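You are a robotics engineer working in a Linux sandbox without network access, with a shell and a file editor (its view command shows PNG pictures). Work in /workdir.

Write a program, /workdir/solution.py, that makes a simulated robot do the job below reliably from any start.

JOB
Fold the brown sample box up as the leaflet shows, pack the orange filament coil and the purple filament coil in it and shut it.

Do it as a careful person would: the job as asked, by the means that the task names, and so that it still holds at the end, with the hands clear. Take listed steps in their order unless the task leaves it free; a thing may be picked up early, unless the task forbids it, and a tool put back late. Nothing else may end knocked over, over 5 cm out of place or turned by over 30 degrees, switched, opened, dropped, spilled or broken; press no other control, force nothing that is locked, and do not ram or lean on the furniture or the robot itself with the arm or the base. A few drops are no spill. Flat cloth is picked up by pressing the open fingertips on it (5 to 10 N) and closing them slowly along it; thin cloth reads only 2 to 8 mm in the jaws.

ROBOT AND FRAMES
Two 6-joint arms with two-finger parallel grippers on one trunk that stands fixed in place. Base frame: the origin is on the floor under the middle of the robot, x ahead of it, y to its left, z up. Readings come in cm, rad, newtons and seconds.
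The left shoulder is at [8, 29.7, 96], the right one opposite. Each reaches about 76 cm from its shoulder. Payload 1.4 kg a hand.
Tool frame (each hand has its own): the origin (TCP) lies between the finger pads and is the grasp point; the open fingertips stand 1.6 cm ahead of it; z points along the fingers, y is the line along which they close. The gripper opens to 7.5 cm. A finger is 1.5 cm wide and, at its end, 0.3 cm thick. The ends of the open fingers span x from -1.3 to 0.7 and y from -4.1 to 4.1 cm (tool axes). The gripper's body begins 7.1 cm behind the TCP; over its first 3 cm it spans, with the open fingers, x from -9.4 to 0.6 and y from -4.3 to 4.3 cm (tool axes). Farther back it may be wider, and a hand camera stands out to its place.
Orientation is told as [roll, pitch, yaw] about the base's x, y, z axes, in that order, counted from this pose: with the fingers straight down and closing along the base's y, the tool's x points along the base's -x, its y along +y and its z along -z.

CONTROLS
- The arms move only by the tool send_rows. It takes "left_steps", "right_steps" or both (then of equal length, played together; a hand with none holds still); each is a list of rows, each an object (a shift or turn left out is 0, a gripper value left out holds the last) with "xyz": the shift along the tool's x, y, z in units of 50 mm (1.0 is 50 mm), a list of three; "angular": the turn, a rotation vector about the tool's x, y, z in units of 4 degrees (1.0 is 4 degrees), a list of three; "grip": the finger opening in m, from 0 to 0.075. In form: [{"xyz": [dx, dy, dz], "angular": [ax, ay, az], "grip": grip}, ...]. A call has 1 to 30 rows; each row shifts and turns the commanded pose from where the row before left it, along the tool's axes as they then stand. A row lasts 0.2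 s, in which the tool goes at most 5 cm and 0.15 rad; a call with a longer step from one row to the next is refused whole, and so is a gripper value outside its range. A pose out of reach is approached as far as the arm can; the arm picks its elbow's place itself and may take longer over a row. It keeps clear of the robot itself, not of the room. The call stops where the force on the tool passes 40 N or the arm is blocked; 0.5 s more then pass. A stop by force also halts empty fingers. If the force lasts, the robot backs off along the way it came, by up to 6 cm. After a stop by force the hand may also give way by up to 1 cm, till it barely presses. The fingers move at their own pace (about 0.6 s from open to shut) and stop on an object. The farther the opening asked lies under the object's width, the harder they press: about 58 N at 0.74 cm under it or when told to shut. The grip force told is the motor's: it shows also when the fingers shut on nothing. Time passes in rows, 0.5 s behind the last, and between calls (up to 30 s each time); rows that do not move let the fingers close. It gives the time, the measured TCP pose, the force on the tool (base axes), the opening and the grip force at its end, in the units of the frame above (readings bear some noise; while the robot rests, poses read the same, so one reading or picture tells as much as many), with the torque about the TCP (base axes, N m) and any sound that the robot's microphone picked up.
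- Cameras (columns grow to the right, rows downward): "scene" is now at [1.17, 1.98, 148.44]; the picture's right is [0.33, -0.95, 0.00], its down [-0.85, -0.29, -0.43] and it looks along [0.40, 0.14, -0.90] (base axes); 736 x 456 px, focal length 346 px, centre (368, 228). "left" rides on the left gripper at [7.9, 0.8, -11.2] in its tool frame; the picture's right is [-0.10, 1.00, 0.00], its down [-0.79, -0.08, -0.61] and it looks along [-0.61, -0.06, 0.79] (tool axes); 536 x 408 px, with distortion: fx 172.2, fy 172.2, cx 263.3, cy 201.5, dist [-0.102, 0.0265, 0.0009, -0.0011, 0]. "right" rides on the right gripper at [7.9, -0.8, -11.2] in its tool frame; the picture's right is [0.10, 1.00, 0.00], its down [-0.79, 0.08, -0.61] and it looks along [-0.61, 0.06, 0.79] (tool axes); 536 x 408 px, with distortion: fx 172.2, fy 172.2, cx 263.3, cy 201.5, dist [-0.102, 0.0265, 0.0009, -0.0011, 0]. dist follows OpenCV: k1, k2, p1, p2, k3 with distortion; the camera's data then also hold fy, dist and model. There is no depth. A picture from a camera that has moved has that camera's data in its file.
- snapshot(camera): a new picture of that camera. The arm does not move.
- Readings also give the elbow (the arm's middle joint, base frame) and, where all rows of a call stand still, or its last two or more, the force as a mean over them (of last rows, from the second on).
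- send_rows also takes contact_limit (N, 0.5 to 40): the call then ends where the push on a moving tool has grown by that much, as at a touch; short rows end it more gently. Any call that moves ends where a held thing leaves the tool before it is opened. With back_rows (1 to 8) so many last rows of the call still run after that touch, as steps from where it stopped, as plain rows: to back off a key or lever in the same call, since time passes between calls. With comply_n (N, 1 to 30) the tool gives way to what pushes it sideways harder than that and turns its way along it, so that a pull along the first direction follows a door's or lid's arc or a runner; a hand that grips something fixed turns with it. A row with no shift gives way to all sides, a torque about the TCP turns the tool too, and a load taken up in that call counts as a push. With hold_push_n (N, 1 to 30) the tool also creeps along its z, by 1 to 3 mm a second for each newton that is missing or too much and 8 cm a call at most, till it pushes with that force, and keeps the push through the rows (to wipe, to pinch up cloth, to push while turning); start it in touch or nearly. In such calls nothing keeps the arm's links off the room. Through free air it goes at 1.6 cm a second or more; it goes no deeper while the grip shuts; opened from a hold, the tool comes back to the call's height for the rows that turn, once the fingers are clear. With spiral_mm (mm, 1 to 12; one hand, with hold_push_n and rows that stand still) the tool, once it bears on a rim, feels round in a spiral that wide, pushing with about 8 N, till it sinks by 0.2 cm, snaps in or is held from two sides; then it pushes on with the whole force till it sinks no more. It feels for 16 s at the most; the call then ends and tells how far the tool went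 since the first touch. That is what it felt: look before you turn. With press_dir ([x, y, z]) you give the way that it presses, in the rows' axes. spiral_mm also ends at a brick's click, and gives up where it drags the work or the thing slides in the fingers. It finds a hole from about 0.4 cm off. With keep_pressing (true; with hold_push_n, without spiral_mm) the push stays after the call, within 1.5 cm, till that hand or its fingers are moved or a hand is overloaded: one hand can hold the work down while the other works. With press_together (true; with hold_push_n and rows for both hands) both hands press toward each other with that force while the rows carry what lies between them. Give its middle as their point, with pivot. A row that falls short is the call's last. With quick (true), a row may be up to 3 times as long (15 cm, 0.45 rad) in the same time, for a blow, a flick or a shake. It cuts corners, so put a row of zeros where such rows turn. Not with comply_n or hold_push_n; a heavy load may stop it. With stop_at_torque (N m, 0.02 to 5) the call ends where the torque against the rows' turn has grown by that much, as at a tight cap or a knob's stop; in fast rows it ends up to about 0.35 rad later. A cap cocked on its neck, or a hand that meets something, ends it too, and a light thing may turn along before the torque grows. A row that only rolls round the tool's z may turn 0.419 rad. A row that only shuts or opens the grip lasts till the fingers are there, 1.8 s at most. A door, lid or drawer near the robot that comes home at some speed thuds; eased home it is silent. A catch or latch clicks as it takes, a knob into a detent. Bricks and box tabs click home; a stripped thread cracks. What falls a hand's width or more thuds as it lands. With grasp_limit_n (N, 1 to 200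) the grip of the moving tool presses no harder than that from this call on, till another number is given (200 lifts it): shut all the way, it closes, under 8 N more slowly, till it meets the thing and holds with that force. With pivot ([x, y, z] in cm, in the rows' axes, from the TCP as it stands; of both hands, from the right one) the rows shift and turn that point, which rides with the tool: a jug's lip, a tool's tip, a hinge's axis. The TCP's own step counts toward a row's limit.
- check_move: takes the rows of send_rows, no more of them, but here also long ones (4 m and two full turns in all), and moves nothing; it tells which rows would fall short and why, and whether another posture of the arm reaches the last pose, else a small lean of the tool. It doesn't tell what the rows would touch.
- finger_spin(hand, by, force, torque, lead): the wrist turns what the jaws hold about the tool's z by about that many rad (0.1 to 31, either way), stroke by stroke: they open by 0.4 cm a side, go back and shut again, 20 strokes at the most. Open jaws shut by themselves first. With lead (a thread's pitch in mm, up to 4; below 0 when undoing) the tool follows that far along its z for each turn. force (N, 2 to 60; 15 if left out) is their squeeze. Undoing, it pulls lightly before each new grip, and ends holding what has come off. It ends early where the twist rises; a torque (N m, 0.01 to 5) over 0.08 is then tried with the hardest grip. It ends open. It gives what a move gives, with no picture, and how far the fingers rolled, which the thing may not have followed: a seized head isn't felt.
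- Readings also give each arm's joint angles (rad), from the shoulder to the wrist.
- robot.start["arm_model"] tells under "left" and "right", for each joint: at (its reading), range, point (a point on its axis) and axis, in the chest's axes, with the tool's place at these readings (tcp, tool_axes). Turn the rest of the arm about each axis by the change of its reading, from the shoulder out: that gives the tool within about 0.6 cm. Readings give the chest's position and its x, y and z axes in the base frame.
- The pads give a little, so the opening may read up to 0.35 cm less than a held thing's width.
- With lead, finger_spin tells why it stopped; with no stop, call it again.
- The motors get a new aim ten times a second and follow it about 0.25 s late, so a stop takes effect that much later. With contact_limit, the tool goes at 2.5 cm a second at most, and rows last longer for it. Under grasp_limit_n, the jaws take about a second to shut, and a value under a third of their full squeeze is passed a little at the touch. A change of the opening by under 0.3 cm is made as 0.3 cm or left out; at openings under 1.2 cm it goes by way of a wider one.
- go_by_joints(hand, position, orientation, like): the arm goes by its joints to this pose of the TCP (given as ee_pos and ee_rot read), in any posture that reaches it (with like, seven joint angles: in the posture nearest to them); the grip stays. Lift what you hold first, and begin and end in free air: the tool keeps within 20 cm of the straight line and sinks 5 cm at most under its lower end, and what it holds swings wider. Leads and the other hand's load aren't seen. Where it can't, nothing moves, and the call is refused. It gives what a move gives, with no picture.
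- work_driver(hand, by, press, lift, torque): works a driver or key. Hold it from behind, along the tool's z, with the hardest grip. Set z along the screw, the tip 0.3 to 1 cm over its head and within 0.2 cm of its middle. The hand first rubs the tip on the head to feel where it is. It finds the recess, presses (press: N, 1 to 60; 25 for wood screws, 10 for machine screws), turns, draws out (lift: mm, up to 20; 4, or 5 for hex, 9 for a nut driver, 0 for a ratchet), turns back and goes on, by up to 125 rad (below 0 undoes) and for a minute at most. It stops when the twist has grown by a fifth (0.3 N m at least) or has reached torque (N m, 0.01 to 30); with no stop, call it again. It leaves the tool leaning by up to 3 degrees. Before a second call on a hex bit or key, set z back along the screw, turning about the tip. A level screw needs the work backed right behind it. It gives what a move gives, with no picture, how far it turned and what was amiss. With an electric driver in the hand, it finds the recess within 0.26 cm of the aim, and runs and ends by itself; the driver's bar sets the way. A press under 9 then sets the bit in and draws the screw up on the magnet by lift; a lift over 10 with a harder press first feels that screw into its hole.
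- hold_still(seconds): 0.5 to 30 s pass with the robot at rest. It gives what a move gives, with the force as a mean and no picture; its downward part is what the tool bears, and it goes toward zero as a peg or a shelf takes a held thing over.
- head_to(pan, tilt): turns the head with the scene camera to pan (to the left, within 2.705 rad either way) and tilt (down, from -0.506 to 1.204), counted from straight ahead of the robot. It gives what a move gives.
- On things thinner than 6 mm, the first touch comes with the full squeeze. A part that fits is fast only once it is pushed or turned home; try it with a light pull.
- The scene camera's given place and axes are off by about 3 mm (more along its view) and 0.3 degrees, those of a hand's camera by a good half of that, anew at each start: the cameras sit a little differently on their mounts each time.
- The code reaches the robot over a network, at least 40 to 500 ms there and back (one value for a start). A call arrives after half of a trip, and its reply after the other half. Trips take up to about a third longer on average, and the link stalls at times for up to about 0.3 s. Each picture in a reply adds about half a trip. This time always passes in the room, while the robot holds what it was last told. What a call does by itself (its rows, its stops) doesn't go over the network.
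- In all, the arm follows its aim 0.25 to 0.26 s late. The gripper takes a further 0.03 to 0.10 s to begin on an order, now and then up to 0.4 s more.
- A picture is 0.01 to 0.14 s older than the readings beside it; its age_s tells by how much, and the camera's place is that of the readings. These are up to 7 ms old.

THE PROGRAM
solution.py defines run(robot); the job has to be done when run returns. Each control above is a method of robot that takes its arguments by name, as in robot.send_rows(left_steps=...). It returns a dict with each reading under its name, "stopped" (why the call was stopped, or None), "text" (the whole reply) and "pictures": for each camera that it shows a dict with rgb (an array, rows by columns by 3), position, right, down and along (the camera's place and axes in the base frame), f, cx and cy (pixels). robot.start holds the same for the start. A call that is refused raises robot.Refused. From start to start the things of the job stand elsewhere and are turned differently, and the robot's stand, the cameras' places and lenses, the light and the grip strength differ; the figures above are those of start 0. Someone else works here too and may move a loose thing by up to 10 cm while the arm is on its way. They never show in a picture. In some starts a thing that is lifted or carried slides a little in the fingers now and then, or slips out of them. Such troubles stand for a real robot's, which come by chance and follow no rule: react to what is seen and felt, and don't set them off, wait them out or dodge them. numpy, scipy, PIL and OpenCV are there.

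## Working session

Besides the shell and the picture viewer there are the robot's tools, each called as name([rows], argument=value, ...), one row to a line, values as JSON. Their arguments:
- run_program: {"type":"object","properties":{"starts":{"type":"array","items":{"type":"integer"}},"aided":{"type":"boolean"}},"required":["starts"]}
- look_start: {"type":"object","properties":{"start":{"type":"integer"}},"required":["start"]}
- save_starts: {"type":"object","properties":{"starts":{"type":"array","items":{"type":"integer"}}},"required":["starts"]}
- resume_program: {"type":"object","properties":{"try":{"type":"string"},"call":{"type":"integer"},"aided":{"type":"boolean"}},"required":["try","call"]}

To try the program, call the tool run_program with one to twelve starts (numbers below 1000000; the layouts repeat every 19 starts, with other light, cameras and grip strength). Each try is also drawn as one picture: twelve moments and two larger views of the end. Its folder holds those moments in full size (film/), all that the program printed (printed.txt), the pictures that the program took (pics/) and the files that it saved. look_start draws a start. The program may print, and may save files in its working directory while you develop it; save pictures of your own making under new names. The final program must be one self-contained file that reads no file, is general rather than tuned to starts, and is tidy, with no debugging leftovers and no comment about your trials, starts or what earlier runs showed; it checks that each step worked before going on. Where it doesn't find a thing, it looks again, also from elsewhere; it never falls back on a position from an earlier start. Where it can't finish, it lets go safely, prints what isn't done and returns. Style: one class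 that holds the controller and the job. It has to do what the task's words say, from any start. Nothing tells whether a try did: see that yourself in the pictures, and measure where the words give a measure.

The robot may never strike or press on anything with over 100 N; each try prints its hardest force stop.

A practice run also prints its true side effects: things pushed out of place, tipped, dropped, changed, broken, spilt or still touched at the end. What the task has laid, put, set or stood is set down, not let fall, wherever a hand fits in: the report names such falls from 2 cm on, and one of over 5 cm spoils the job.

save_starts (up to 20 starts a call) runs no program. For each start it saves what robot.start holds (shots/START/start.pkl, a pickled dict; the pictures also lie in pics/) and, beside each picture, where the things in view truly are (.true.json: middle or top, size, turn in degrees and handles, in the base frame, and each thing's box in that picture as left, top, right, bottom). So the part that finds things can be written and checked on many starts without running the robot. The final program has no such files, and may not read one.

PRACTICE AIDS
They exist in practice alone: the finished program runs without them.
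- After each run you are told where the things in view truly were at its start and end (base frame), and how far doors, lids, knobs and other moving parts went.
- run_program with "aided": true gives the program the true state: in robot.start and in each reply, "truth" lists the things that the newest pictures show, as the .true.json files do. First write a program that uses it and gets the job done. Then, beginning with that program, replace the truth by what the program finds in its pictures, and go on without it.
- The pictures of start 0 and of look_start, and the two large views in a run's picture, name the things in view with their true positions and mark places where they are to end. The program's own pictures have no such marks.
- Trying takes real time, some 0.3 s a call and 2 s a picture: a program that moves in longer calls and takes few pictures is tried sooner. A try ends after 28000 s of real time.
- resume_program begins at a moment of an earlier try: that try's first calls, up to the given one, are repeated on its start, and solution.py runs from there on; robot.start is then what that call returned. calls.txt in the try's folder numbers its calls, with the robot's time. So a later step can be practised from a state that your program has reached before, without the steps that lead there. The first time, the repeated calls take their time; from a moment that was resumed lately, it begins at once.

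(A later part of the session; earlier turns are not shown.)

```bash
cd /workdir && sed -n 1,420p src/c_job.py
```

```text
    # ---- trying a step till it has worked ----

    def achieve(self, aim, done, step, tries=4):
        """Repeat a step till its aim is met. After a halt, let go and find the box anew. In sprung, a step
        keeps the angle and spread that the folds it is working on would have if it let go now."""
        for _ in range(tries):
            if done():
                return
            self.sprung = {}
            try:
                step()
                self.wary = True
            except Halted:
                for name, guess in self.sprung.items():
                    self.expect(name, *guess)
                before = self.state[BOX].copy()
                self.locate(np.arange(-30, 31, 3))
                self.wary = self.off_place(before) > 2
        if not done():
            raise Stuck(aim)

    # ---- sliding the box ----

    def on_floor(self, hand, u, v, height, press=0.0, step=None):
        """The shut fingertips over the box's floor, so far from its middle towards that hand, leaning from the other."""
        side = 1 if hand == "left" else -1
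        pitch = np.interp(self.point(u, side * v, 0)[0], [27, 34], [-10, 15])  # near the trunk, the camera must stay clear of it
        return self.at((u, side * v, height), lean(0, -90 * side, 28, pitch), 0, push=(0, 0, -press), step=step)

    def hold_floor(self, hand, u, v):
        self.swing(**{hand: self.on_floor(hand, u, v + 1.5, 10)})
        self.look(hand)
        self.move(**{hand: [self.on_floor(hand, u, v, 2), self.on_floor(hand, u, v, CARD, step=0.7),
                            self.on_floor(hand, u, v, CARD, 4)]})
        self.insist(**{hand: [self.on_floor(hand, u, v, CARD, 17 if hand == "left" else 8)]})

    def leave_floor(self, hand, u, v, away=1.5):
        self.move(**{hand: [self.on_floor(hand, u, v, CARD), self.on_floor(hand, u, v + 1.5, 10),
                            self.on_floor(hand, u, v + away, 10 + away / 7)]})

    def carry(self, hand, place):
        """Slide the box, which that hand holds, to this x, y and yaw."""
        position, rotation = self.aimed(hand)
        tip, rotation = self.local(position + rotation @ TIPS), yawed(-self.state[2]) @ rotation
        self.state[BOX] = place
        self.loosen(0.5, 1.5)
        self.move(1.5, **{hand: [self.at(tip, rotation)]})

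    def drag_box(self, place):
        """Press the fingertips on the blank and slide it towards this x, y and yaw; turning it takes both hands."""
        slant, most = 11 * np.sin(np.radians(self.state[2])), 5 if self.fold(("side", 1)) < 20 else 2
        u = dict(zip(HANDS, np.clip(40 - self.state[0] + np.array([slant, -slant]), -5, most)))
        misses = {hand: self.solve(hand, *self.on_floor(hand, u[hand], 11, CARD)[:2])[1] for hand in HANDS}
        hands = HANDS if max(misses.values()) < 0.3 else [min(HANDS, key=misses.get)]

        def pressing(height, press=0.0, step=None):
            return {hand: self.on_floor(hand, u[hand], 11 if hands == HANDS else 5, height,
                                        press * (9 if hand == "left" else 7), step) for hand in hands}

        def through(*stages):
            self.move(**{hand: [stage[hand] for stage in stages] for hand in hands})

        self.swing(**pressing(9))
        if not any([self.glance(hand) for hand in hands]):
            self.look(hands[0])
        start = self.state[BOX].copy()
        way = np.clip(place - start, -40, 40) * [1, 1, hands == HANDS]
        through(pressing(8), pressing(2), pressing(CARD, step=0.7), pressing(CARD, 1))
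        stages = [pressing(CARD, 1, 1.5)]
        for part in steps(0, 1, 1 / max(np.linalg.norm(way * [1, 1, 0.2]), 1)):
            self.state[BOX] = start + part * way
            stages.append({hand: point._replace(push=point.push + 4.2 * unit(point.position - stages[-1][hand].position))
                           for hand, point in pressing(CARD, 1, 1.5).items()})
        through(*stages[1:])
        through(pressing(CARD), pressing(9))
        self.loosen(1, 3 if hands == HANDS else 7)
        self.look(hands[0])
        if "right" in hands:
            self.stand_by("right")

    def shift_box(self, place):
        """Take the box by the top of a side wall and slide it to this x, y and yaw."""
        side = 1 if self.state[0] + place[0] < 72 else -1

        def across(out, up, grip, step=None):
            return self.at((side * (7.65 + out), 1.5, up), lean(-90), grip, step=step)

        self.stand_by("right")
        self.swing(left=across(0, 9, 4))
        self.look("left")
        self.pinch("left", [across(0, 8, 4), across(0, 4.2, 4, 1.2)])
        self.carry("left", place)
        self.move(left=[across(0, 4.2, 3.5), across(0.3, 9, 4)])
        self.loosen(0.5, 1.5)
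        self.look("left")

    def bring_box(self, place, slack=3.5):
        for _ in range(4):
            if self.off_place(place) > slack:
                (self.shift_box if self.clicks else self.drag_box)(place)

    def stand_by(self, hand):
        """Wait high up beside the box, out of the other hand's way."""
        self.swing(**{hand: self.at((0, 14, 12), lean(0), 0) if hand == "left" else self.above(32, -25, 14, lean(0), 0)})

    # ---- raising a panel from the table ----

    def jaws(self, name, inner, roll, gap, grip=None, press=0.0, step=None, even=False):
        """The left jaws across a crease: the inner fingertip so far out and up from it, the outer one raised by roll."""
        crease = CREASES[name]
        outward = np.append(polar(1, crease.bearing), 0)
        aside = -np.sign(lean(crease.yaw)[:, 1] @ outward) * gap / 2
        point = self.at(np.append(crease.place, inner[1]) + inner[0] * outward, lean(crease.yaw, crease.bearing, roll),
                        gap if grip is None else grip, aside, (0, 0, -press), step)
        return point._replace(contact=TIPS) if even else point

    def most_roll(self, name, inner, gap):
        joints = self.aim["left"]
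        for roll in range(15, CREASES[name].roll + 1, 5):
            joints, miss = self.solve("left", *self.jaws(name, inner, roll + 2, gap)[:2], joints)
            if miss > 0.3:
                return max(roll - 5, 15)
        return roll

    def review(self, name, angle, spread, shift=0.4):
        """Look at a panel that has just been let go."""
        self.anchor("left")
        self.expect(name, angle, spread)
        self.loosen(shift, 2 * shift)
        self.look("left")

    def pry(self, name):
        """Pinch the panel between its crease and its edge and roll the hand, so that it stays up a little."""
        out, up = polar(CREASES[name].width, self.fold(name))
        gap, most = min(out + 1.9, 7.5), min(self.most_roll(name, (0, CARD), out), 45)
        inner, level = out + 0.55 - gap, -2.3
        landed = self.jaws(name, (inner, CARD), level, gap, press=11, even=True)
        self.move(left=[self.jaws(name, (inner, 1.4 + up), level, gap), self.jaws(name, (inner, CARD), level, gap, step=0.5)])
        self.move(left=[landed] + [landed._replace(grip=grip, step=ONE_ROW) for grip in steps(gap, out - 0.2, 0.45)]
                  + [self.jaws(name, (-0.3, CARD), roll, out + 0.1, out - (0.5 if roll < 24 else 0.8),
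                               min(17, 11 + 2 * (roll + 3)), ONE_ROW)
                     for roll in np.r_[[level + 1] * 3, steps(level + 1, 16, 3.2), steps(16, most, 5)]])
        self.move(left=[self.jaws(name, (-0.3, 0.6), most, 7.5), self.jaws(name, (-0.5, 4), 0.7 * most, 7.5),
                        self.jaws(name, (-1, 5.5), -2, 7.5)])
        self.review(name, self.fold(name) + 10, 8)

    def bend(self, name, angle, place):
        """Clamp the raised panel's edge, slide the box to its place by it, and lay the panel over to this angle."""
        width, start = CREASES[name].width, self.fold(name)
        out, up = polar(width, start)
        depth = min(up - 0.1, 2.4)
        radius = width - depth

        def clamped(angle):
            inner = polar(radius, angle) + polar(CARD / 2, angle + 90) + [0, CARD / 2]
            return self.jaws(name, inner, angle - 90, CARD, 0, 3, ONE_ROW)

        path = [self.jaws(name, (out - 6, up + 1.5), 0, 7.5), self.jaws(name, (out - 6, up - depth + 0.3), 0, 7.5, step=1)]
        for rising in np.arange(start, 89, 8):
            edge, gap = polar(width, rising), min(depth / np.tan(np.radians(rising)), out) + CARD
            path.append(self.jaws(name, (edge[0] + 0.15 - gap, edge[1] - depth + 0.15), 0, gap, press=3, step=ONE_ROW))
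        self.move(left=path + [clamped(90)])
        self.check_grasp("left")
        if self.off_place(place) > 0.7:
            self.carry("left", place)
        angle = min(angle, 90 + self.most_roll(name, polar(radius, 135), CARD))
        self.move(left=[clamped(a) for a in steps(90, angle, 5)])
        self.wait(2)
        rest = 0.6 * angle - 5
        out, up = polar(width, rest)
        self.move(left=[clamped(a) for a in steps(angle, 82, 7)]
                  + [self.jaws(name, (out - 5, up - 1.5), 0, 7.5, step=1), self.jaws(name, (out - 5, up + 1.5), 0, 7.5)])
        self.review(name, rest, 10, 0.7)

    def press_over(self, name, angle):
        """With one fingertip holding the box down behind the crease, lay the panel over with the other."""
        width, press = CREASES[name].width, 20
        out, up = polar(width, self.fold(name))
        behind = min(6.7 - out, width + 0.8)
        roll = min(self.most_roll(name, (-behind, CARD), 4), 35)
        radius = min(behind * np.sin(np.radians(roll)), width - 1.2)

        def pressing(angle):
            span = polar(radius, angle) + polar(CARD / 2, angle - 90) + [behind, -0.3]
            return self.jaws(name, (-behind, 0.45), bearing_of(span), np.hypot(*span),
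                             press=press, step=ONE_ROW, even=True)

        path = [self.jaws(name, (-behind, up + 1.5), 2, 7.5), self.jaws(name, (-behind, CARD), 2, 7.5, step=1.2),
                self.jaws(name, (-behind, CARD), 2, 7.5, press=press)]
        shut = behind * np.cos(np.radians(roll)) + CARD
        path += [self.jaws(name, (-behind, CARD + 0.15 * part), 2 + part * (roll - 2), 7.5 + part ** 2 * (shut - 7.5),
                           press=press, step=ONE_ROW) for part in steps(0, 1, 0.11)]
        self.move(left=path + [pressing(a) for a in steps(90 + roll, angle, 5)])
        self.wait(2)
        rest = 0.6 * angle - 8
        self.move(left=[self.jaws(name, (-behind, CARD), 15, 7.5, press=15, step=1),
                        self.jaws(name, (-behind, CARD), 2, 7.5, step=1), self.jaws(name, (-behind, width + 1.5), 2, 7.5)])
        self.review(name, rest, 10, 0.7)

    def crease(self, name, least, rest, place):
        """With the box at this place, work a panel up step by step towards the rest angle."""
        if self.fold(name) < 22:
            cramped = (self.state[0] - place[0]) * polar(1, CREASES[name].bearing)[0] > 1.5  # the hand leans out over the panel
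            self.bring_box(place, 1.5 if cramped else 3.5)
        self.swing(left=self.jaws(name, (-1, 9), -2, 7.5))
        self.move(left=[self.jaws(name, (-1, 4 + polar(3, self.fold(name))[1]), -2, 7.5)])
        self.look("left")
        if self.off_place(place) > 6 and self.fold(name) < 22:
            raise Halted("the box has been moved")
        presses = 0
        for _ in range(7):
            if self.fold(name) >= least or presses == 2:
                break
            try:
                if self.fold(name) < 22:
                    self.pry(name)
                elif self.fold(name) < 46:
                    self.bend(name, min(130, (rest + 5) / 0.6), place)
                else:
                    self.press_over(name, min((rest + 10) / 0.6 + 10 * presses, 178))
                    presses += 1
            except Halted:
                self.back_off("left", 9)
                self.review(name, self.fold(name) + 10, 12, 0.8)
        self.move(left=[self.jaws(name, (-3, 9), 0, 7.5)])
        self.review(name, self.fold(name), 5)

    def raise_panel(self, name, least, rest, place):
        self.achieve(f"a panel does not stay up: {name}", lambda: self.fold(name) > least - 5,
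                     lambda: self.crease(name, least, rest, place))

    def lay_side(self, side):
        """While the right hand holds the box down, lay a side wall over onto the floor, so that it springs back upright."""
        name, hold = ("side", side), (-0.75 - 1.75 * side, 4)

        def touching(out, up, inward=0.0, down=0.0, step=None):
            return self.at((side * (7.65 + out), 4, up), lean(-90, -90, 18), 0, push=(-side * inward, 0, -down), step=step)

        out, force, inside = polar(5.8, self.fold(name))[0], 3.0, -3.7
        self.swing(left=touching(out + 2, 10))
        self.hold_floor("right", *hold)
        self.sprung[name] = 72, 6
        self.move(left=[touching(out + 2, 9), touching(out + 2, 4), touching(out + 0.4, 4, step=0.8),
                        touching(0.4, 4, 1.5, step=0.7), touching(-1.5, 3.6, force, step=0.6),
                        touching(inside, 3.1, force, 1, 0.5)])
        with suppress(Halted):
            for _ in range(4):
                short = side * self.tip("left")[0] - 7.65 - inside
                if short < 0.2:
                    break
                force += min(1.2 * short, 1.5)
                self.move(left=[touching(inside, 3.1, force, 1)])
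            self.move(left=[touching(inside, 2.9, force, 3, 0.3)])
            self.wait(1)
        self.move(left=[touching(inside, 3.3, step=1), touching(-2, 4.2), touching(1.5, 4.5), touching(1.5, 10)])
        self.leave_floor("right", *hold, 27)
        for end in (-1, 1):
            self.expect(("ear", side, end), -2, 4)
        self.review(name, 80, 5, 0.5)

    def raise_side(self, side):
        name = ("side", side)
        self.raise_panel(name, 48, 70, (self.far_x if side > 0 else self.near_x, 17, 0))
        with suppress(Stuck):
            self.achieve("", lambda: self.fold(name) > 76, lambda: self.lay_side(side), 2)
        self.achieve("a side wall does not stay up", lambda: self.fold(name) > 68, lambda: self.lay_side(side), 2)

    # ---- the ears ----

    def on_ear(self, ear, angle, height, grip, press=0.0, step=None):
        """The jaws across an ear that stands at this angle, the fingertips so far up its side wall."""
        _, side, end = ear
        rotation, shift = panel_frames({("side", side): min(self.fold(("side", side)) + 5, 90), ear: angle})[ear]
        x, z = np.array([0, side * end, 0]), np.array([-side, 0, 0])
        tip = rotation @ [side * (7.65 + height), end * (7.82 + (3.4 if side < 0 else 4.4)), 0] + shift
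        tool = np.array([x, np.cross(z, x), z]).T @ about([0, 1, 0], -20 * (side > 0))
        return self.at(tip, rotation @ tool, grip, push=(0, 0, -press), step=step)

    def twist_ear(self, hand, ear, angle, press):
        """Pinch an ear from above and turn it this far in, so that it springs back to about a right angle."""
        start, height = max(self.fold(ear), -10), 3.9
        gap = min(3.5 + 0.12 * (start - self.fold(ear)), 7.5) if self.wary else 7.5
        self.swing(**{hand: self.on_ear(ear, start, 9, gap)})
        self.glance(hand)
        self.pinch(hand, [self.on_ear(ear, start, 6.5, gap), self.on_ear(ear, start, height, gap, step=1)])
        self.sprung[ear] = 50, 10
        self.move(**{hand: [self.on_ear(ear, a, height, 0, np.interp(a, [0, 70], [0, press]), ONE_ROW)
                            for a in steps(start, angle, 6)]})
        rest = 0.6 * angle - 5
        self.move(**{hand: [self.on_ear(ear, a, height, 0, press, ONE_ROW) for a in steps(angle, rest, 7)]
                     + [self.on_ear(ear, rest, height, 3), self.on_ear(ear, rest, 9, 3)]})
        self.expect(ear, rest - 8, 8)
        del self.sprung[ear]
        self.expect(("side", ear[1]), self.fold(("side", ear[1])), 3)
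        self.loosen(0.7, 3)
        self.look(hand)

    def on_inner(self, u, radius, grip, step=None, front=0.0, roll=None, force=0.0):
        """The right jaws across the inner wall, so far up it; it stands on the front wall's end and leans by roll."""
        roll = self.fold("top") + self.fold("inner") - 93 if roll is None else roll
        out, up = polar(5.81, front) + polar(0.68, front + self.fold("top")) + polar(radius, 90 + roll)
        return self.at((u, -8.15 - out, CARD / 2 + up), lean(0, -90, roll, 12 if u else 22), grip,
                       push=(0, *polar(force, 90 - front)), step=step)

    def take_inner(self, u):
        self.swing(right=raised(self.on_inner(u, 8, 4.5), 6))
        self.look("right")
        self.pinch("right", [self.on_inner(u, 7.5, 4.5), self.on_inner(u, 3.6, 4.5, 1.2)])

    def leave_inner(self, u):
        self.move(right=[self.on_inner(u, 3.6, 4.5), self.on_inner(u, 8, 4.5), raised(self.on_inner(u, 8, 4.5), 6)])

    def fold_three_ears(self, ears):
        """The right hand holds the box by its inner wall while the left one turns these ears in."""
        place = (self.front_place[0], 16, 0)
        self.bring_box(place, 6.5)
        self.stand_by("left")
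        self.take_inner(5)
        self.carry("right", place)
        for ear in ears:
            for _ in range(2):
                if self.fold(ear) < EAR_IN:
                    self.twist_ear("left", ear, 160 if ear[2] > 0 else 152, 3)
        self.stand_by("left")
        self.carry("right", self.front_place)
        self.leave_inner(5)

    def fold_last_ear(self, ear):
        """The left hand holds the box down while the right one turns this ear in."""
        self.bring_box(self.front_place)
        self.hold_floor("left", 0, 11)
        self.twist_ear("right", ear, 150, 0)
        self.swing(right=self.at((0, -20, 13), lean(0, 90, 30), 0))
        self.leave_floor("left", 0, 11)

    def fold_ears(self):
        *ears, last = ("ear", 1, 1), ("ear", -1, 1), ("ear", -1, -1), ("ear", 1, -1)
        self.achieve("the ears do not stay in", lambda: min(map(self.fold, ears)) >= EAR_IN,
                     lambda: self.fold_three_ears(ears))
        self.achieve("the last ear does not stay in", lambda: self.fold(last) >= EAR_IN, lambda: self.fold_last_ear(last))

    # ---- the front wall ----

    def lift_front(self):
        """Lift the front wall by the inner wall, so that it stays half up."""
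        self.take_inner(0)
        self.sprung["front"] = 30, 9
        start = self.fold("top") + self.fold("inner") - 93
        self.move(right=[self.on_inner(0, 3.6, 0, ONE_ROW, a, np.interp(a, [0, 52, 77], [start, 8, 17]), 3.5)
                         for a in steps(0, 77, 4)])
        self.move(right=[self.on_inner(0, 3.6, 0, ONE_ROW, a, np.interp(a, [40, 77], [-6, 17])) for a in steps(77, 40, 6)]
                  + [self.on_inner(0, 3.6, 4.5, None, 39, -7), self.on_inner(0, 8, 4.5, None, 39, -7)])
        self.expect("front", 38, 6)
        self.expect("inner", self.fold("inner") + 5, 4)

    def straddle(self, outer, inner, push, step):
        """One right fingertip outside the front wall, the other over the inner wall, both given as (v, w)."""
        span = np.subtract(inner, outer)
        gap, roll = np.hypot(*span), bearing_of(span)
        return self.at((1, *outer), lean(0, 90, roll, 10), gap, -gap / 2, (0, *push), step)._replace(contact=TIPS)

    def folding(self, height, top, total, radius, ahead, down):
        """The outer fingertip so high on the upright front wall, the inner one so far along the inner wall."""
        return self.straddle((-8.3, height), inner_face(90, top, total, radius), (ahead, -down), 0.4)

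    def on_front(self, height, grip, press=0.0, pitch=10, step=0.5):
        """The right jaws across the folded front wall."""
        return self.at((1, -7.8, height), lean(0, pitch=pitch), grip, push=(0, 0, -press), step=step)

    def raise_front(self):
        """Push the front wall upright and begin to fold the inner wall over."""
        def pushing(front, off=0.0, force=0.0, step=None):
            total, roll = self.fold("top") + self.fold("inner"), np.interp(front, [0, 60], [52, 62])
            if total > 72:  # the inner wall already hangs over the box, so the front wall itself takes the push
                outer = [-8.3 - off, CARD / 2] + polar(3.5, 180 - front)
                return self.straddle(outer, outer + polar(6.6, 58), (force, 0), step)
            inner = inner_face(front, self.fold("top"), total + 5 * force, 4) - [off, 0]
            return self.straddle(inner - polar(np.clip(inner[1] - 2.6, CARD, 6.2), roll), inner, (force, 0), step)

        self.swing(right=raised(pushing(self.fold("front"), 4), 7))
        self.move(right=[pushing(self.fold("front"), 4)])
        self.look("right")
        start = self.fold("front")
        if start < 22:
            raise Halted("the front wall has not come up")
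        self.sprung.update(front=(42, 9), inner=(65, 10))
        self.move(right=[pushing(start, 3.5), pushing(start, step=1)]
                  + [pushing(a, 0, 1.5, ONE_ROW) for a in steps(start, 88, 3.5)])
        self.move(right=[self.folding(3.6, 25, 58, 3, 3, 1), self.folding(3.6, 28, 64, 2.2, 2, 3)])
        self.expect("front", 89, 2)
        self.expect("top", self.fold("top") + 4, 3)
        self.expect("inner", max(self.fold("inner"), 58), 4)
        for side in (-1, 1):
            self.expect(("ear", side, -1), 92, 3)

    def on_back_ears(self, height, gap, press=0.0, step=None):
        """The open left fingers laid across the top edges of both back ears."""
        v = 7.82 + polar(3.7, (self.fold(("ear", -1, 1)) + self.fold(("ear", 1, 1))) / 2)[0]
        return self.at((0, v - 1.7, height - 0.3), lean(-90, -90, 55), gap, push=(0, -0.22 * press, -press), step=step)

    def pull_sides(self):
        """Press on the back ears and draw them together, which stands the side walls upright."""
        self.move(left=[self.on_floor("left", 1, 2.5, CARD), self.on_floor("left", 1, 4, 10), self.on_back_ears(10, 7.5)])
        self.glance("left")
        self.sprung.update({("ear", side, 1): (70, 5) for side in (-1, 1)})
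        self.move(left=[self.on_back_ears(7.5, 7.5), self.on_back_ears(6.2, 7.5, 0, 0.5), self.on_back_ears(6.2, 7.5, 8, 0.5)])
        self.move(left=[self.on_back_ears(6.2 - 0.7 * part, 7.5 - 2.4 * part, 10, ONE_ROW) for part in steps(0, 1, 0.15)])

    def lock_inner(self):
        """Fold the top and the inner wall over, pinch that to the front wall, and press its tabs home with the palm."""
        self.insist(right=[self.folding(2.8, 50, 90, 1.9, 4, 5), self.folding(2.2, 70, 112, 1.9, 5, 10)])
        for slope, radius, ahead, down in ((38, 1.9, 5, 16), (45, 2.1, 5, 18), (55, 2.4, 4, 16), (65, 2.8, 2, 10), (75, 3.2, 2, 8)):
            v, w = inner_face(90, 90, 90 + slope, radius)
            self.insist(right=[self.folding(w - (v + 8.3) / np.tan(np.radians(slope)), 90, 90 + slope, radius, ahead, down)])
        self.insist(right=[self.on_front(1.3, 2.3, 4, 25, 1), self.on_front(0.7, 2, 7, 30)])
        for gap, press in ((0.95, 13), (1.0, 16), (0.9, 18), (0.95, 20), (1.05, 20)):
            self.insist(right=[self.on_front(0.6, 0, 8, 30)] * 6)
            locked = self.clicks  # one more press after the click seats the wall fully
            self.insist(right=[self.on_front(0.6, gap, 8, 30)] * 2 + [self.on_front(0.6, gap, 8, 42, 1)])
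```

```bash
cd /workdir && sed -n 420,810p src/c_job.py
```

```text
            self.insist(right=[self.on_front(0.6, gap, 8, 30)] * 2 + [self.on_front(0.6, gap, 8, 42, 1)])
            with suppress(Halted):
                for pitch in (48, 53):
                    self.move(right=[self.on_front(0.8, gap, press, pitch, 1)._replace(contact=PALM)] * 4)
            if locked:
                break
        self.insist(right=[self.on_front(0.8, 1.3, 3, 30, 1), self.on_front(1.5, 1.3, 0, 10, 1)],
                    left=[self.on_back_ears(6.5, 6), self.on_back_ears(10, 6)])
        if not self.clicks:
            raise Halted("the tabs have not clicked home")
        self.leave_front()

    def leave_front(self):
        self.move(right=[self.on_front(1.5, 3.5), self.on_front(9, 3.5, step=2)])

    def close_front(self):
        self.bring_box(self.front_place)
        self.hold_floor("left", 1, 2.5)
        if self.fold("front") < 22:
            self.lift_front()
        self.raise_front()
        self.pull_sides()
        self.lock_inner()

    def fold_front(self):
        self.achieve("the inner wall's tabs do not click home", lambda: self.clicks, self.close_front)
        for name, angle in (("front", 90), ("top", 85), ("inner", 95)):
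            self.expect(name, angle, 0.7)
        for side in (-1, 1):
            self.expect(("side", side), 90, 1)
            self.expect(("ear", side, -1), 90, 0.5)
            self.expect(("ear", side, 1), 70, 6)
        self.loosen(0.6, 2)

    def tuck_ear(self, side):
        """Sweep a back ear round and pinch it against its side wall, so that it stays at a right angle."""
        def sweeping(angle, height=4.0, grip=None, step=ONE_ROW):
            along, across = polar(4.2, angle)
            gap = min(across + np.interp(angle, [140, 180], [0.9, 0]) + 2 * CARD, 7.5)
            return self.at((side * (7.35 - across + gap / 2), 8.62 + along, height), lean(-90, -90, 27),
                           gap if grip is None else grip, step=step)

        ear = ("ear", side, 1)
        self.swing(left=sweeping(max(self.fold(ear) - 25, 15), 9.5))
        self.look("left")
        start = max(self.fold(ear) - 25, 15)
        self.sprung[ear] = 85, 7
        self.move(left=[sweeping(start, 7, step=2.5), sweeping(start, step=1.2)]
                  + [sweeping(a) for a in steps(start, 180, 6)] + [sweeping(180, grip=0)] * 4)
        self.move(left=[sweeping(a) for a in steps(180, 85, 12)] + [sweeping(80, 9.5, step=2.5)])
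        self.expect(ear, 97, 6)
        self.look("left")

    def tuck_ears(self):
        """The right hand holds the box by its front wall while the left one sets the back ears."""
        self.swing(right=self.on_front(9, 3.5))
        self.look("right")
        self.move(right=[self.on_front(7.5, 3.5, step=2), self.on_front(1.5, 3.5, step=1.2), self.on_front(1.5, 0.9),
                         self.on_front(1.5, 0, 3)])
        self.check_grasp("right", 0.5)
        if self.off_place(self.front_place) > 2:
            self.carry("right", self.front_place)
        for side in (-1, 1):
            if self.fold(("ear", side, 1)) < 86:
                self.tuck_ear(side)
        self.stand_by("left")
        self.carry("right", (self.far_x, 10, 0))
        self.leave_front()
        self.stand_by("right")

    # ---- the back wall and the lid ----

    def on_flap(self, back, roll, radius, grip, step=None):
        """The left jaws across the flap while the back wall and the lid stand at this angle."""
        out, up = polar(21.14, back) + polar(radius, 90 + roll)
        return self.at((0, 8.15 + out, CARD / 2 + up), lean(0, 90, roll, 15), grip, step=step)

    def nudging(self, hand, place, roll, push=(0, 0), step=None):
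        """The shut fingertips at (v, w), pointing towards the other hand by roll."""
        return self.at((0, *place), lean(0, -90 if hand == "left" else 90, roll, 10), 0, push=(0, *push), step=step)

    def lift_back(self):
        """Lift the back wall and the lid by the flap, so that they stay up a little."""
        self.swing(left=self.on_flap(0, self.fold("flap") - 90, 9, 4.5))
        self.look("left")
        start = self.fold("flap") - 90
        self.pinch("left", [self.on_flap(0, start, 6.5, 4.5), self.on_flap(0, start, 3, 4.5, 1.2)])
        self.sprung["back"] = 12, 4.1
        self.move(left=[self.on_flap(a, start + 0.9 * a, 3, 0, ONE_ROW) for a in steps(0, 62, 3)])
        self.move(left=[self.on_flap(a, start + 0.9 * a, 3, 0, ONE_ROW) for a in steps(62, 31, 4)]
                  + [self.on_flap(30, start + 28, 3, 4.5), self.on_flap(30, start + 28, 8, 4.5), self.on_flap(30, 0, 11, 4.5)])
        self.expect("back", 16, 3)
        self.expect("lid", 1, 2)
        self.look("left")

    def beyond_lid(self):
        """The way of the left fingertips from above, round the flap and down behind the lid."""
        back, lid = self.fold("back"), self.fold("lid")
        return [self.nudging("left", lid_face(back + 12, lid, 24), 20, step=3)] + [
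            self.nudging("left", lid_face(max(back - 8, 7), lid, radius), 52) for radius in (21, 13)]

    def raise_back(self):
        """While the right hand holds the box down, push the back wall upright once."""
        self.bring_box(self.lid_place, 2)
        self.swing(left=self.on_flap(self.fold("back"), -15, 9, 4.5))
        self.hold_floor("right", 1, -2)
        if self.fold("back") < 10:
            self.lift_back()
        back, lid = self.fold("back"), self.fold("lid")
        self.move(left=self.beyond_lid())
        self.sprung["back"] = 25, 5
        self.move(left=[self.nudging("left", lid_face(a, lid + 4, np.interp(a, [30, 70], [13, 7])), 52, (-1.5, 0), ONE_ROW)
                        for a in np.r_[steps(max(back - 8, 7), 93, 4), 93, 93]])
        self.expect("back", 33, 4.1)
        self.expect("lid", 1, 2)
        self.move(left=[self.nudging("left", lid_face(a, lid, radius), 52) for a, radius in ((65, 7), (45, 11))]
                  + self.beyond_lid()[::-1])
        self.leave_floor("right", 1, -2, 27)
        self.look("right")

    def on_lid(self, lid, force, step=0.6):
        return self.nudging("left", lid_face(90, lid, 6), 42, -polar(force, lid - 5), step)

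    def lower_lid(self):
        """With the right hand against the front wall, push the back wall upright and the lid half down."""
        back, rest = self.fold("back"), self.fold("lid")
        self.move(right=[self.nudging("right", (-11, 4.6), 52), self.nudging("right", (-8.6, 4.6), 52, step=0.7)],
                  left=self.beyond_lid() + [self.nudging("left", lid_face(back - 5, rest, 6.5), 62)])
        for back, lid, radius, roll, force, dip in ((back, 0, 6, 62, 1, 0), (65, 8, 5, 62, 2, 5), (80, 10, 4.6, 60, 3, 10),
                                                    (90, 18, 4.5, 56, 3, 20), (90, 32, 4.8, 52, 3, 25), (90, 46, 5.4, 47, 2.5, 30)):
            self.move(left=[self.nudging("left", lid_face(back, max(lid, rest), radius), roll, -polar(force, dip), 0.6)],
                      right=[self.nudging("right", (-8.55, 4.6), 52, (0.4 * polar(force, dip)[0], 0))])
        self.move(left=[self.on_lid(58, 2)])
        self.move(right=[self.nudging("right", (-12.5, 5.5), 52), self.nudging("right", (-14, 13), 45)])
        self.expect("back", 89, 1.5)
        self.expect("lid", 62, 4.1)
        self.expect("flap", self.fold("flap") + 3, 3)
        self.loosen(0.8, 2)
        self.glance("right")
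        if self.fold("lid") < 48:
            raise Halted("the lid does not come down")

    def tuck_flap(self):
        """Fold the flap under with the right fingertips and lead it down behind the front wall."""
        def guiding(lid, flap, push=(0, 0), step=0.5):
            return self.nudging("right", lid_face(90, lid, 3.4, flap), 32, push, step)

        start, rest = self.fold("lid"), self.fold("flap")
        self.move(right=[guiding(start, rest - 30, step=2), guiding(start, rest - 4)])
        for lid, flap, push, force in ((start, rest + 12, (1, 0), 2), (start, 98, (2, 0), 2.5), (start + 1, 114, (2.5, 0), 3),
                                       (71, 112, (2.5, -0.5), 4), (76, 106, (2, -1), 5)):
            self.move(right=[guiding(lid, flap, push)], left=[self.on_lid(lid - start + 58, force)])
        self.move(left=[self.on_lid(76, 5)],
                  right=[self.nudging("right", (-8.5, 7.8), 35, step=0.6), self.nudging("right", (-14, 12), 45)])
        self.expect("lid", 80, 4.1)
        self.expect("flap", 95, 6)
        self.loosen(0.6, 2)
        self.glance("right")
        if self.fold("flap") < 80:
            raise Halted("the flap is not behind the front wall")

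    def press_lid(self):
        def pressing(lid, force, step=None):
            return self.nudging("right", lid_face(90, lid, 13.5), 30, (0, -force), step)

        self.move(right=[self.nudging("right", (-9, 13), 35), pressing(70, 0)])
        self.insist(right=[pressing(90, 4, 0.5)], left=[self.on_lid(90, 4, 0.3)])
        self.insist(right=[pressing(90, 9)])
        self.wait(3)
        self.move(left=[self.on_lid(90, 0), self.nudging("left", (7, 13), 30)])
        self.move(right=[pressing(90, 0), self.nudging("right", (-5.5, 8), 30, step=0.5), self.nudging("right", (-14, 14), 45)])
        self.wait(3)

    def lid_lies_level(self):
        """Whether the lid hides the coils, and its green print comes as near to the front wall as on a shut box."""
        camera = self.rectified("right", self.picture("right"))
        along = np.arange(-6.5, 6, 0.2)
        grid = np.array([[self.point(u, v, 5.85) for u in np.arange(-4, 4, 0.2)] for v in along])
        view = cv2.remap(colour_features(camera.rgb), project(camera, grid).astype(np.float32), None, cv2.INTER_LINEAR)
        green, lit = view[..., 2] - view[..., 1] / 2, view[..., 0] > np.median(view[..., 0]) - 0.5
        printed = (np.maximum(green - np.percentile(green[lit], 25), 0) * lit).mean(1)
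        return printed[along < -3.6].max() > 0.12 and (green < np.median(green) - 0.5).mean() < 0.04

    def close_lid(self):
        self.bring_box(self.lid_place)
        self.swing(left=self.beyond_lid()[0], right=self.nudging("right", (-15, 10), 45))
        self.look("right")
        self.sprung.update(back=(55, 9), lid=(45, 12), flap=(70, 6))
        with suppress(Halted):
            self.lower_lid()
            self.tuck_flap()
            self.press_lid()
            self.is_shut = self.lid_lies_level()
        if not self.is_shut:
            self.expect("back", 45, 10)
            self.expect("lid", 20, 10)
            self.insist(right=[self.nudging("right", (-14, 14), 45)])
            self.insist(left=self.beyond_lid()[::-1])
            raise Halted("the lid has not stayed shut")

    # ---- the coils ----

    def on_coil(self, middle, bearing, pitch, height, grip=None, step=None, press=0.0):
        """The right jaws across a coil's wall, on its right as seen along a bearing."""
        return self.above(*(middle + polar(COIL_WALL, bearing - 90)), height, lean(bearing, pitch=pitch), grip, step, press)

    def over_coil(self, middle, bearing, pitch, height, grip=None):
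        """The right hand high over a coil; over a far one it stays back a little, so that the arm is not stretched."""
        return self.on_coil(middle - polar(max(pitch - 15, 0) / 6, bearing), bearing, pitch, height, grip)

    def from_shoulder(self, place):
        return place - self.arms["right"].points[0, :2]

    def reaching(self, middle, least=None):
        """The bearing of a place from the right shoulder, and the least pitch that reaches a coil there with a bent elbow."""
        bearing = bearing_of(self.from_shoulder(middle))
        if least is None:  # near the trunk, the camera must stay clear of it
            least = np.interp(np.linalg.norm(self.from_shoulder(middle)), [20, 30], [-10, 15])
        for pitch in np.maximum(least, [least, 15, 25, 31, 37, 42, 47]):
            joints, miss = self.solve("right", *self.on_coil(middle, bearing, pitch, 4)[:2])
            if miss < 0.1 and joints[ELBOW] > (0.85 if pitch < 40 else 0.55):
                break
        return bearing, pitch

    def take_coil(self, colour):
        """Go over a coil, see where it lies now, and lift it by its wall; gives its place and the hand's bearing and pitch."""
        for _ in range(3):
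            aim = self.coils[colour]
            self.swing(right=self.over_coil(aim, *self.reaching(aim), 9, 5.5))
            middle = find_coil(self.rectified("right", self.picture("right")), colour)
            if middle is None and self.wary:
                raise Halted("the coil is not where it was")
            self.coils[colour] = aim if middle is None else middle
            if np.linalg.norm(self.coils[colour] - aim) < 3:
                break
        grasp = (self.coils[colour], *self.reaching(self.coils[colour]))
        self.reach("right", [self.over_coil(*grasp, 8, 5.5), self.on_coil(*grasp, 4), self.on_coil(*grasp, 0.3, step=1)])
        self.move(right=[self.on_coil(*grasp, 0.3, 0)] * 7, grasp_limit_n=30)
        self.check_grasp("right", 1.1, 2.6)
        self.move(right=[self.on_coil(*grasp, 2.5, step=1)])
        self.check_grasp("right", 1.1, 2.6)
        return grasp

    def set_coil(self, middle, bearing, pitch, base):
        """Lower the held coil onto what lies so high, and let go."""
        place = (middle, bearing, pitch)
        self.insist(right=[self.on_coil(*place, base + 2, step=1.5), self.on_coil(*place, base + 0.3, step=0.7, press=2)])
        self.move(right=[self.on_coil(*place, base + 0.3, 2.7)] * 3 + [self.on_coil(*place, 10, step=1.5)], grasp_limit_n=200)

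    def room(self, middle):
        """The free room round a coil at this place, to the box and to where it and the right fingers will be at work."""
        rotations, shifts = placed_panels(self.state)
        box = np.vstack([SIDES[name][0] @ rotation[:2, :2].T + shift[:2] for name, rotation, shift in zip(NAMES, rotations, shifts)])
        x, y, _ = self.front_place
        zones = [[(a, b) for a in xs for b in (low, 60)]
                 for xs, low in (((self.far_x - 14, self.near_x + 14), -4), ((x - 11.5, x + 11.5), y - 16.5), ((x - 2, x + 7), y - 22))]
        return -max(cv2.pointPolygonTest(cv2.convexHull(np.float32(points)), tuple(map(float, middle)), True)
                    for points in [box] + zones) - COIL_RADIUS

    def put_aside(self, colour):
        """Move a coil to the nearest free spot on the table."""
        def cost(spot):
            crowded = max(1.5 - self.room(spot), 0) + sum(max(13.5 - np.linalg.norm(spot - self.coils[other]), 0)
                                                         for other in COILS if other != colour)
            reach, present = (np.linalg.norm(self.from_shoulder(place)) for place in (spot, self.coils[colour]))
            return np.linalg.norm(spot - self.coils[colour]) + 8 * (crowded + max(min(present, 27) - reach, 0))

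        self.find_coils(*COILS)
        spot = min((np.array([x, y]) for x in np.arange(self.table.near + 6, 58) for y in np.arange(self.table.right + 3.5, 0)), key=cost)
        place = (spot, *self.reaching(spot, self.take_coil(colour)[2]))
        self.move(right=[self.on_coil(*place, 3)])
        self.set_coil(*place, 0)
        self.find_coils(*COILS)

    def clear_coils(self):
        self.find_coils(*COILS)
        for colour in COILS:
            with suppress(Stuck):
                self.achieve("", lambda: self.room(self.coils[colour]) > -0.3, lambda: self.put_aside(colour), tries=3)

    def off_middle(self, colour):
        """Where a coil lies, in (u, v) from its place in the box."""
        return self.local([*self.coils[colour], TABLE])[:2] - COIL_PLACE

    def check_coil(self, colour, base):
        """From over the box, see where this coil has got to."""
        camera = self.picture("right")
        self.track("right", camera)
        middle = find_coil(self.rectified("right", camera), colour, base)
        if middle is None:
            self.find_coils(colour)
        else:
            self.coils[colour] = middle

    def centre_coil(self, colour, base):
        """Push a coil that lies in the box to the middle, from within its ring."""
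        off = self.off_middle(colour)
        path = [(off, 9, 2.5), (off, base + 0.6, 1.5), (-2.9 * unit(off), base + 0.6, 0.6), (np.zeros(2), base + 1, 1), (np.zeros(2), 10, 2.5)]
        points = [self.at((*(COIL_PLACE + place), height), lean(0, pitch=20), 0, step=step) for place, height, step in path]
        self.swing(right=points[0])
        self.move(right=points[1:])
        self.check_coil(colour, base)

    def pack_coil(self, colour, base):
        if np.abs(self.off_middle(colour)).max() < 4:
            return self.centre_coil(colour, base)
        try:
            *origin, pitch = self.take_coil(colour)
            self.reach("right", [self.over_coil(*origin, pitch, 12)])
            self.swing(right=self.on_coil(self.point(*COIL_PLACE, 0)[:2], self.state[2], pitch, 11.5))
            self.check_grasp("right", 1.1, 2.6)
            self.look("right")
        except Halted:
            if 1.1 < self.gap("right") < 2.6 and self.grip["right"] == 0:
                back = (self.coils[colour], *self.reaching(self.coils[colour]))
                self.swing(right=self.over_coil(*back, 12))
                self.set_coil(*back, 0)
            self.find_coils(colour)
            raise
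        middle = self.point(*COIL_PLACE, 0)[:2]
        self.move(right=[self.on_coil(middle, self.state[2], pitch, 8)])
        self.set_coil(middle, self.state[2], pitch, base)
        self.check_coil(colour, base)

    # ---- the job ----

    def lay_out(self):
        """Find the things, learn the arms' errors from the blank, and choose where the box is worked."""
        self.state[BOX] = 40, 10, 0
        self.table = find_table(self.locate(np.arange(-180, 180, 3)))
        self.near_x = max(38, self.table.near + 13)
        self.far_x = np.clip(self.table.far - 17, 33, min(self.near_x, 42))
        front_x = max(38, self.table.near + 8.5)
        self.front_place, self.lid_place = (front_x, 8 - 0.6 * (front_x - 38), 0), (front_x, 6, 0)
        x, y = np.clip(self.state[:2] - [3, 0], [30, 8], [42, 22])
        for k in range(2):
            self.swing(left=self.above(x, y + 12 + 3 * k, 10 - 4 * k, lean(-10 - 40 * k, -30, 15 + 20 * k), 0),
                       right=self.above(x, y - 22 - 3 * k, 14 - 3 * k, lean(30 + 30 * k, 60, 30 + 10 * k), 0))
            for hand in HANDS:
                self.glance(hand)
        self.back_off("left")
        self.clear_coils()
        place = (self.far_x, 19, 0)
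        self.achieve("the blank cannot be brought within reach", lambda: self.off_place(place) < 2.5,
                     lambda: self.bring_box(place, 2.5))

    def fold_up(self):
        far, near = (self.far_x, 10, 0), (self.near_x, 10, 0)
        ears = [("ear", side, 1) for side in (-1, 1)]
        self.raise_panel("inner", 37, 45, (self.far_x, 19, 0))
        for side in (1, -1):
            self.raise_side(side)
        self.clear_coils()
        self.fold_ears()
        self.fold_front()
        with suppress(Stuck):
            self.achieve("", lambda: min(map(self.fold, ears)) >= 86, self.tuck_ears, 2)
        self.raise_panel("flap", 64, 72, far)
        self.raise_panel(("wing", 1), 86, 88, far)
        self.raise_panel(("wing", -1), 86, 88, near)
        self.achieve("the back wall does not come up", lambda: self.fold("back") > 22, self.raise_back)

    def pack(self):
        self.find_coils(*COILS)
        for level, colour in enumerate(sorted(COILS, key=lambda colour: self.coils[colour][0])):
            self.achieve(f"the {colour} coil is not in the box", lambda: np.abs(self.off_middle(colour)).max() < 1.2,
                         lambda: self.pack_coil(colour, CARD + level * COIL_HEIGHT), tries=7)

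    def shut(self):
        self.achieve("the lid does not stay shut", lambda: self.is_shut, self.close_lid)

    def work(self):
        stages = [("laying out the blank", self.lay_out), ("folding the box", self.fold_up),
                  ("packing the coils", self.pack), ("shutting the box", self.shut)]
        try:
            while stages:
                stages[0][1]()
                stages.pop(0)
        except (Stuck, Halted, self.robot.Refused) as trouble:
            print(f"Not done: {', '.join(name for name, _ in stages)} ({trouble}).")
        with suppress(Halted, self.robot.Refused):
            self.park(*HANDS)
```

```bash
cd /workdir && cat src/dev.py && cat ld.py && cat st.sh && cat lf.py
```

```text
# ================= development harness =================
import pickle, time, sys, os, traceback
np.set_printoptions(precision=2, suppress=True, linewidth=220)
TN={'front wall':'front','wall top':'top','inner wall':'inner','back wall':'back','lid':'lid','lid flap':'flap','left side':('side',-1),'right side':('side',1),'left lid wing':('wing',-1),'right lid wing':('wing',1),'left back ear':('ear',-1,1),'right back ear':('ear',1,1),'left front ear':('ear',-1,-1),'right front ear':('ear',1,-1)}
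def short(n):
    if isinstance(n,str): return n
    return {'side':'S','wing':'W','ear':'E'}[n[0]]+'nf'[n[1]>0]+('FB'[n[2]>0] if len(n)>2 else '')
def vec(v,n=1): return '('+','.join('0' if abs(x)<.5*10.**-n else f'{x:.{n}f}' for x in v)+')'
def true_box(truth):
    now={t['name']:t for t in truth}
    if 'brown sample box' not in now: return None
    b=now['brown sample box']; c=np.array(b['centre']); num=0
    for nm,p in(('lid',None),('front wall',(0,-8.15)),('back wall',(0,8.15)),('left side',(-7.65,0)),('right side',(7.65,0))):
        t=now.get('brown sample box '+nm)
        if t and p: d=np.array(t['pivot'])-c; num+=complex(d[0],d[1])*complex(p[0],-p[1])
    yaw=np.degrees(np.angle(num)) if abs(num)>100 else b['yaw']
    return np.array([c[0],c[1],yaw]),b['tilt'],c[2]
RESUME=None
START=int((re.findall(r'start(\d+)',os.getcwd()) or [0])[-1])
class Spy:
    def __init__(s,robot,dev): s._r=robot; s._d=dev; s.start=robot.start; s.Refused=robot.Refused
    def __getattr__(s,name):
        def call(**kw):
            d=s._d
            if name=='snapshot': d.mark()
            r=getattr(s._r,name)(**kw); d.got(name,kw,r); return r
        return call
class Dev(BoxPacker):
    verbose=True; use_truth=False; KEEP=('clicks','wary','table','near_x','far_x','front_place','lid_place','coils','meant','is_shut')
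    def __init__(s,robot):
        s.log=[]; s.T={}; s.tb=None; s.n=0; s.out=open('trace.txt','w',buffering=1); s.fits=[]; s.seen_now=set()
        spy=Spy(robot,s)
        if RESUME:
            log=pickle.load(open(f'/workdir/runs/{RESUME[0]}/log.pkl','rb')); spy.start={**log[0]['reply'],**robot.start}; spy.start['chest position']=log[0]['reply']['chest position']
        BoxPacker.__init__(s,spy); s.got('start',{},spy.start); s.n=0
        if RESUME: s.restore(log,RESUME[1]); s.p('RESUMED',RESUME,'ee diff',[vec(np.subtract(robot.start[h+'_ee_pos'],s.now[h+'_ee_pos']),2) for h in HANDS if h+'_ee_pos' in robot.start]); s.got('start',{},robot.start)
    def mark(s): pass
    def got(s,name,kw,r):
        if name not in('snapshot','check_move','start'): s.n+=1
        elif name=='snapshot': s.n+=1
        s.log.append(dict(call=name,n=s.n,kw=kw,reply=r,state=s.state.copy(),cov=s.cov.copy(),aim=dict(s.aim),sent=dict(s.sent),lead=dict(s.lead),grip=dict(s.grip),push=dict(s.push),bias=dict(s.bias),extra={k:pickle.loads(pickle.dumps(getattr(s,k))) for k in getattr(s,'KEEP',()) if hasattr(s,k)}))
        if 'truth' in r:
            s.seen_now=set()
            for t in r['truth']:
                k=TN.get(t['name'][17:],t['name']); s.T[k]=t; s.seen_now.add(k)
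            s.tb=true_box(r['truth']) or s.tb
        for l in r.get('text','').split('\n'):
            if l and not l.startswith(('left_','right_','left joints','right joints','clock','chest','head','taken','stops so far')): s.p('   TEXT',l.replace('out of reach, approached as far as the arm can','OOR').replace('the commanded pose is now the measured one','CMD=MEAS')[:260])
    def p(s,*a): print(*a,file=s.out)
    def truth_text(s):
        if s.tb is None: return ''
        return ' '.join(f"{short(k)}={s.T[k]['now']:.0f}{'' if k in s.seen_now else '?'}" for k in NAMES if k in s.T and abs(s.T[k]['now'])>2.5)+f" | box{vec(s.tb[0])}"+(f" tilt{s.tb[1]}" if s.tb[1] else '')
    def play(s,plans,**kw):
        miss=max(r.miss for rows in plans.values() for r in rows)
        try: BoxPacker.play(s,plans,**kw); ok=None
        except Halted as e: ok=e
        t=f"#{s.n} t={s.now['clock']:.0f} "
        for h in plans:
            p,R=s.aimed(h); F=np.array(s.now[h+'_contact_force'])@yawed(s.state[2]); a=plans[h][-1].contact[1]; q=s.local(p+R@[0,a,TIP])
            t+=f"{h[0].upper()}{vec(q)} d{vec(s.tip(h,a)-q)} F{vec(F,0)} g{s.now[h+'_finger_gap']:.1f} "
        s.p(t+(f'MISS {miss:.1f} ' if miss>.3 else '')+s.truth_text())
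        if ok: raise ok
    def fit(s,name,cam,*a):
        s.drawn=None; f=BoxPacker.fit(s,name,cam,*a); s.fits.append((f.share,name,s.drawn)); return f
    def adopt(s,fits):
        ok=BoxPacker.adopt(s,fits); sh,name,drawn=max(s.fits,key=lambda f:f[0]); s.fits=[]
        s.p(f"#{s.n} see {name} share {max(f.share for f in fits):.2f} ({len(fits)}) est",' '.join(f"{short(k)}={a:.0f}" for k,a in zip(NAMES,s.state[FOLDS]) if abs(a)>1.5),vec(s.state[:3]),'TRUE',s.truth_text())
        if drawn is not None: cv2.imwrite(f'fit_{s.n:03d}_{name}.jpg',draw_fit(drawn),[1,92])
        return ok
    def take_truth(s,folds=True):
        s.state[BOX]=s.tb[0]; s.cov[BOX,:]=0; s.cov[:,BOX]=0; s.cov[BOX,BOX]=np.diag([.05,.05,.3])**2
        for k in NAMES:
            if folds and k in s.seen_now: s.expect(k,s.T[k]['now'],.5)
    def achieve(s,aim,done,step,*a,**k):
        def traced():
            try: step()
            except Halted as e:
                fr=[f.name for f in traceback.extract_tb(e.__traceback__) if f.name not in('traced','<lambda>','play','move')]
                s.p(f'HALT {s.n}',' '.join(fr),':',str(e)[:70]); raise
        try: BoxPacker.achieve(s,aim,done,traced,*a,**k)
        except Stuck as e: s.p(f'STUCK {s.n} {e}'); raise
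        s.p(f"DONE {s.n} t={s.now['clock']:.0f}",aim[:32],'|',s.truth_text())
    def check_coil(s,c,base):
        BoxPacker.check_coil(s,c,base); s.coil_text(c)
    def take_coil(s,c):
        try: return BoxPacker.take_coil(s,c)
        finally: s.coil_text(c)
    def find_coils(s,*cs):
        BoxPacker.find_coils(s,*cs)
        for c in cs: s.coil_text(c)
    def coil_text(s,c):
        t=s.T.get(c+' filament coil'); s.p(f'#{s.n} coil',c,vec(s.coils[c]),'true',t and (t['centre'],t['tilt']))
    def tips(s,tag,hand='left'):
        g=s.now[hand+'_finger_gap']; sh=0; s.p('     ',tag,vec(s.tip(hand,-g/2)-sh),vec(s.tip(hand,g/2)-sh),'grip',s.now[hand+'_grip_force'],'T',vec(np.array(s.now[hand+'_wrist_torque'])@yawed(s.state[2]),2))
    def restore(s,log,n):
        i=max(i for i,e in enumerate(log) if e['n']==n); e=log[min(i+1,len(log)-1)]
        s.arms=log[0]['arms']; s.state,s.cov=e['state'],e['cov']; e=log[i]; s.aim,s.sent,s.lead,s.grip,s.push,s.bias=e['aim'],e['sent'],e['lead'],e['grip'],e['push'],e['bias']
        for k,v in e['extra'].items(): setattr(s,k,v)
        for e in log[:i+1]:
            if 'clock' in e['reply']: s.now=e['reply']
            for t in e['reply'].get('truth',[]): s.T[TN.get(t['name'][17:],t['name'])]=t
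        s.unsure={h:False for h in HANDS}; s.n=n; s.log=[dict(e,reply={**e['reply'],'pictures':{}}) for e in log[:i+1]]; s.tb=true_box(list(s.T.values()))
    def save(s):
        s.log[0]['arms']=s.arms; pickle.dump(s.log,open('log.pkl','wb'))
def draw_fit(fit,sc=1.5):
    cam,state,e,off,w=fit
    im=cv2.resize(cam.rgb[...,::-1],None,fx=sc,fy=sc,interpolation=cv2.INTER_CUBIC)
    for p,n,o,k in zip(e.pixel,e.normal,off,w):
        cv2.circle(im,tuple(((p+.5)*sc).astype(int).tolist()),1,(0,255,0) if k>.4 else (0,0,255),-1)
    return im
def run(robot):
    d=Dev(robot)
    try: experiment(d); d.p('END',d.n,d.now['clock'])
    except Exception: d.p(traceback.format_exc()); print('EXCEPTION')
    finally: d.save()
exec(''.join(open('/workdir/src/'+f).read() for f in sorted(__import__('os').listdir('/workdir/src')) if f.endswith('.py')))
import glob
def load(run):
    if not os.path.isdir(f'/workdir/runs/{run}'): run=os.path.basename(sorted(glob.glob(f'/workdir/runs/{run}*'))[0])
    return pickle.load(open(f'/workdir/runs/{run}/log.pkl','rb'))
for r in runs/$1*; do echo == $r; grep -E "^(HALT|STUCK|END)|click" $r/trace.txt | cut -c1-170; grep -E "^DONE" $r/trace.txt | tail -n 1 | cut -c1-210; grep -A60 Traceback $r/trace.txt | tail -n 6 | cut -c1-200; done
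from ld import *
for run in sorted(glob.glob(f'/workdir/runs/{sys.argv[1]}*')):
    log=pickle.load(open(run+'/log.pkl','rb')); last={}
    for e in log:
        for t in e['reply'].get('truth',[]):
            k=t['name']
            if k.startswith('brown') : continue
            p=np.array(t['centre'])
            if k in last and 'filament coil' not in k and np.linalg.norm(p-last[k])>.15: print(os.path.basename(run),e['n'],k,vec(last[k]),'->',vec(p),t['yaw'])
            if k not in last or np.linalg.norm(p-last[k])>.15: last[k]=p
```

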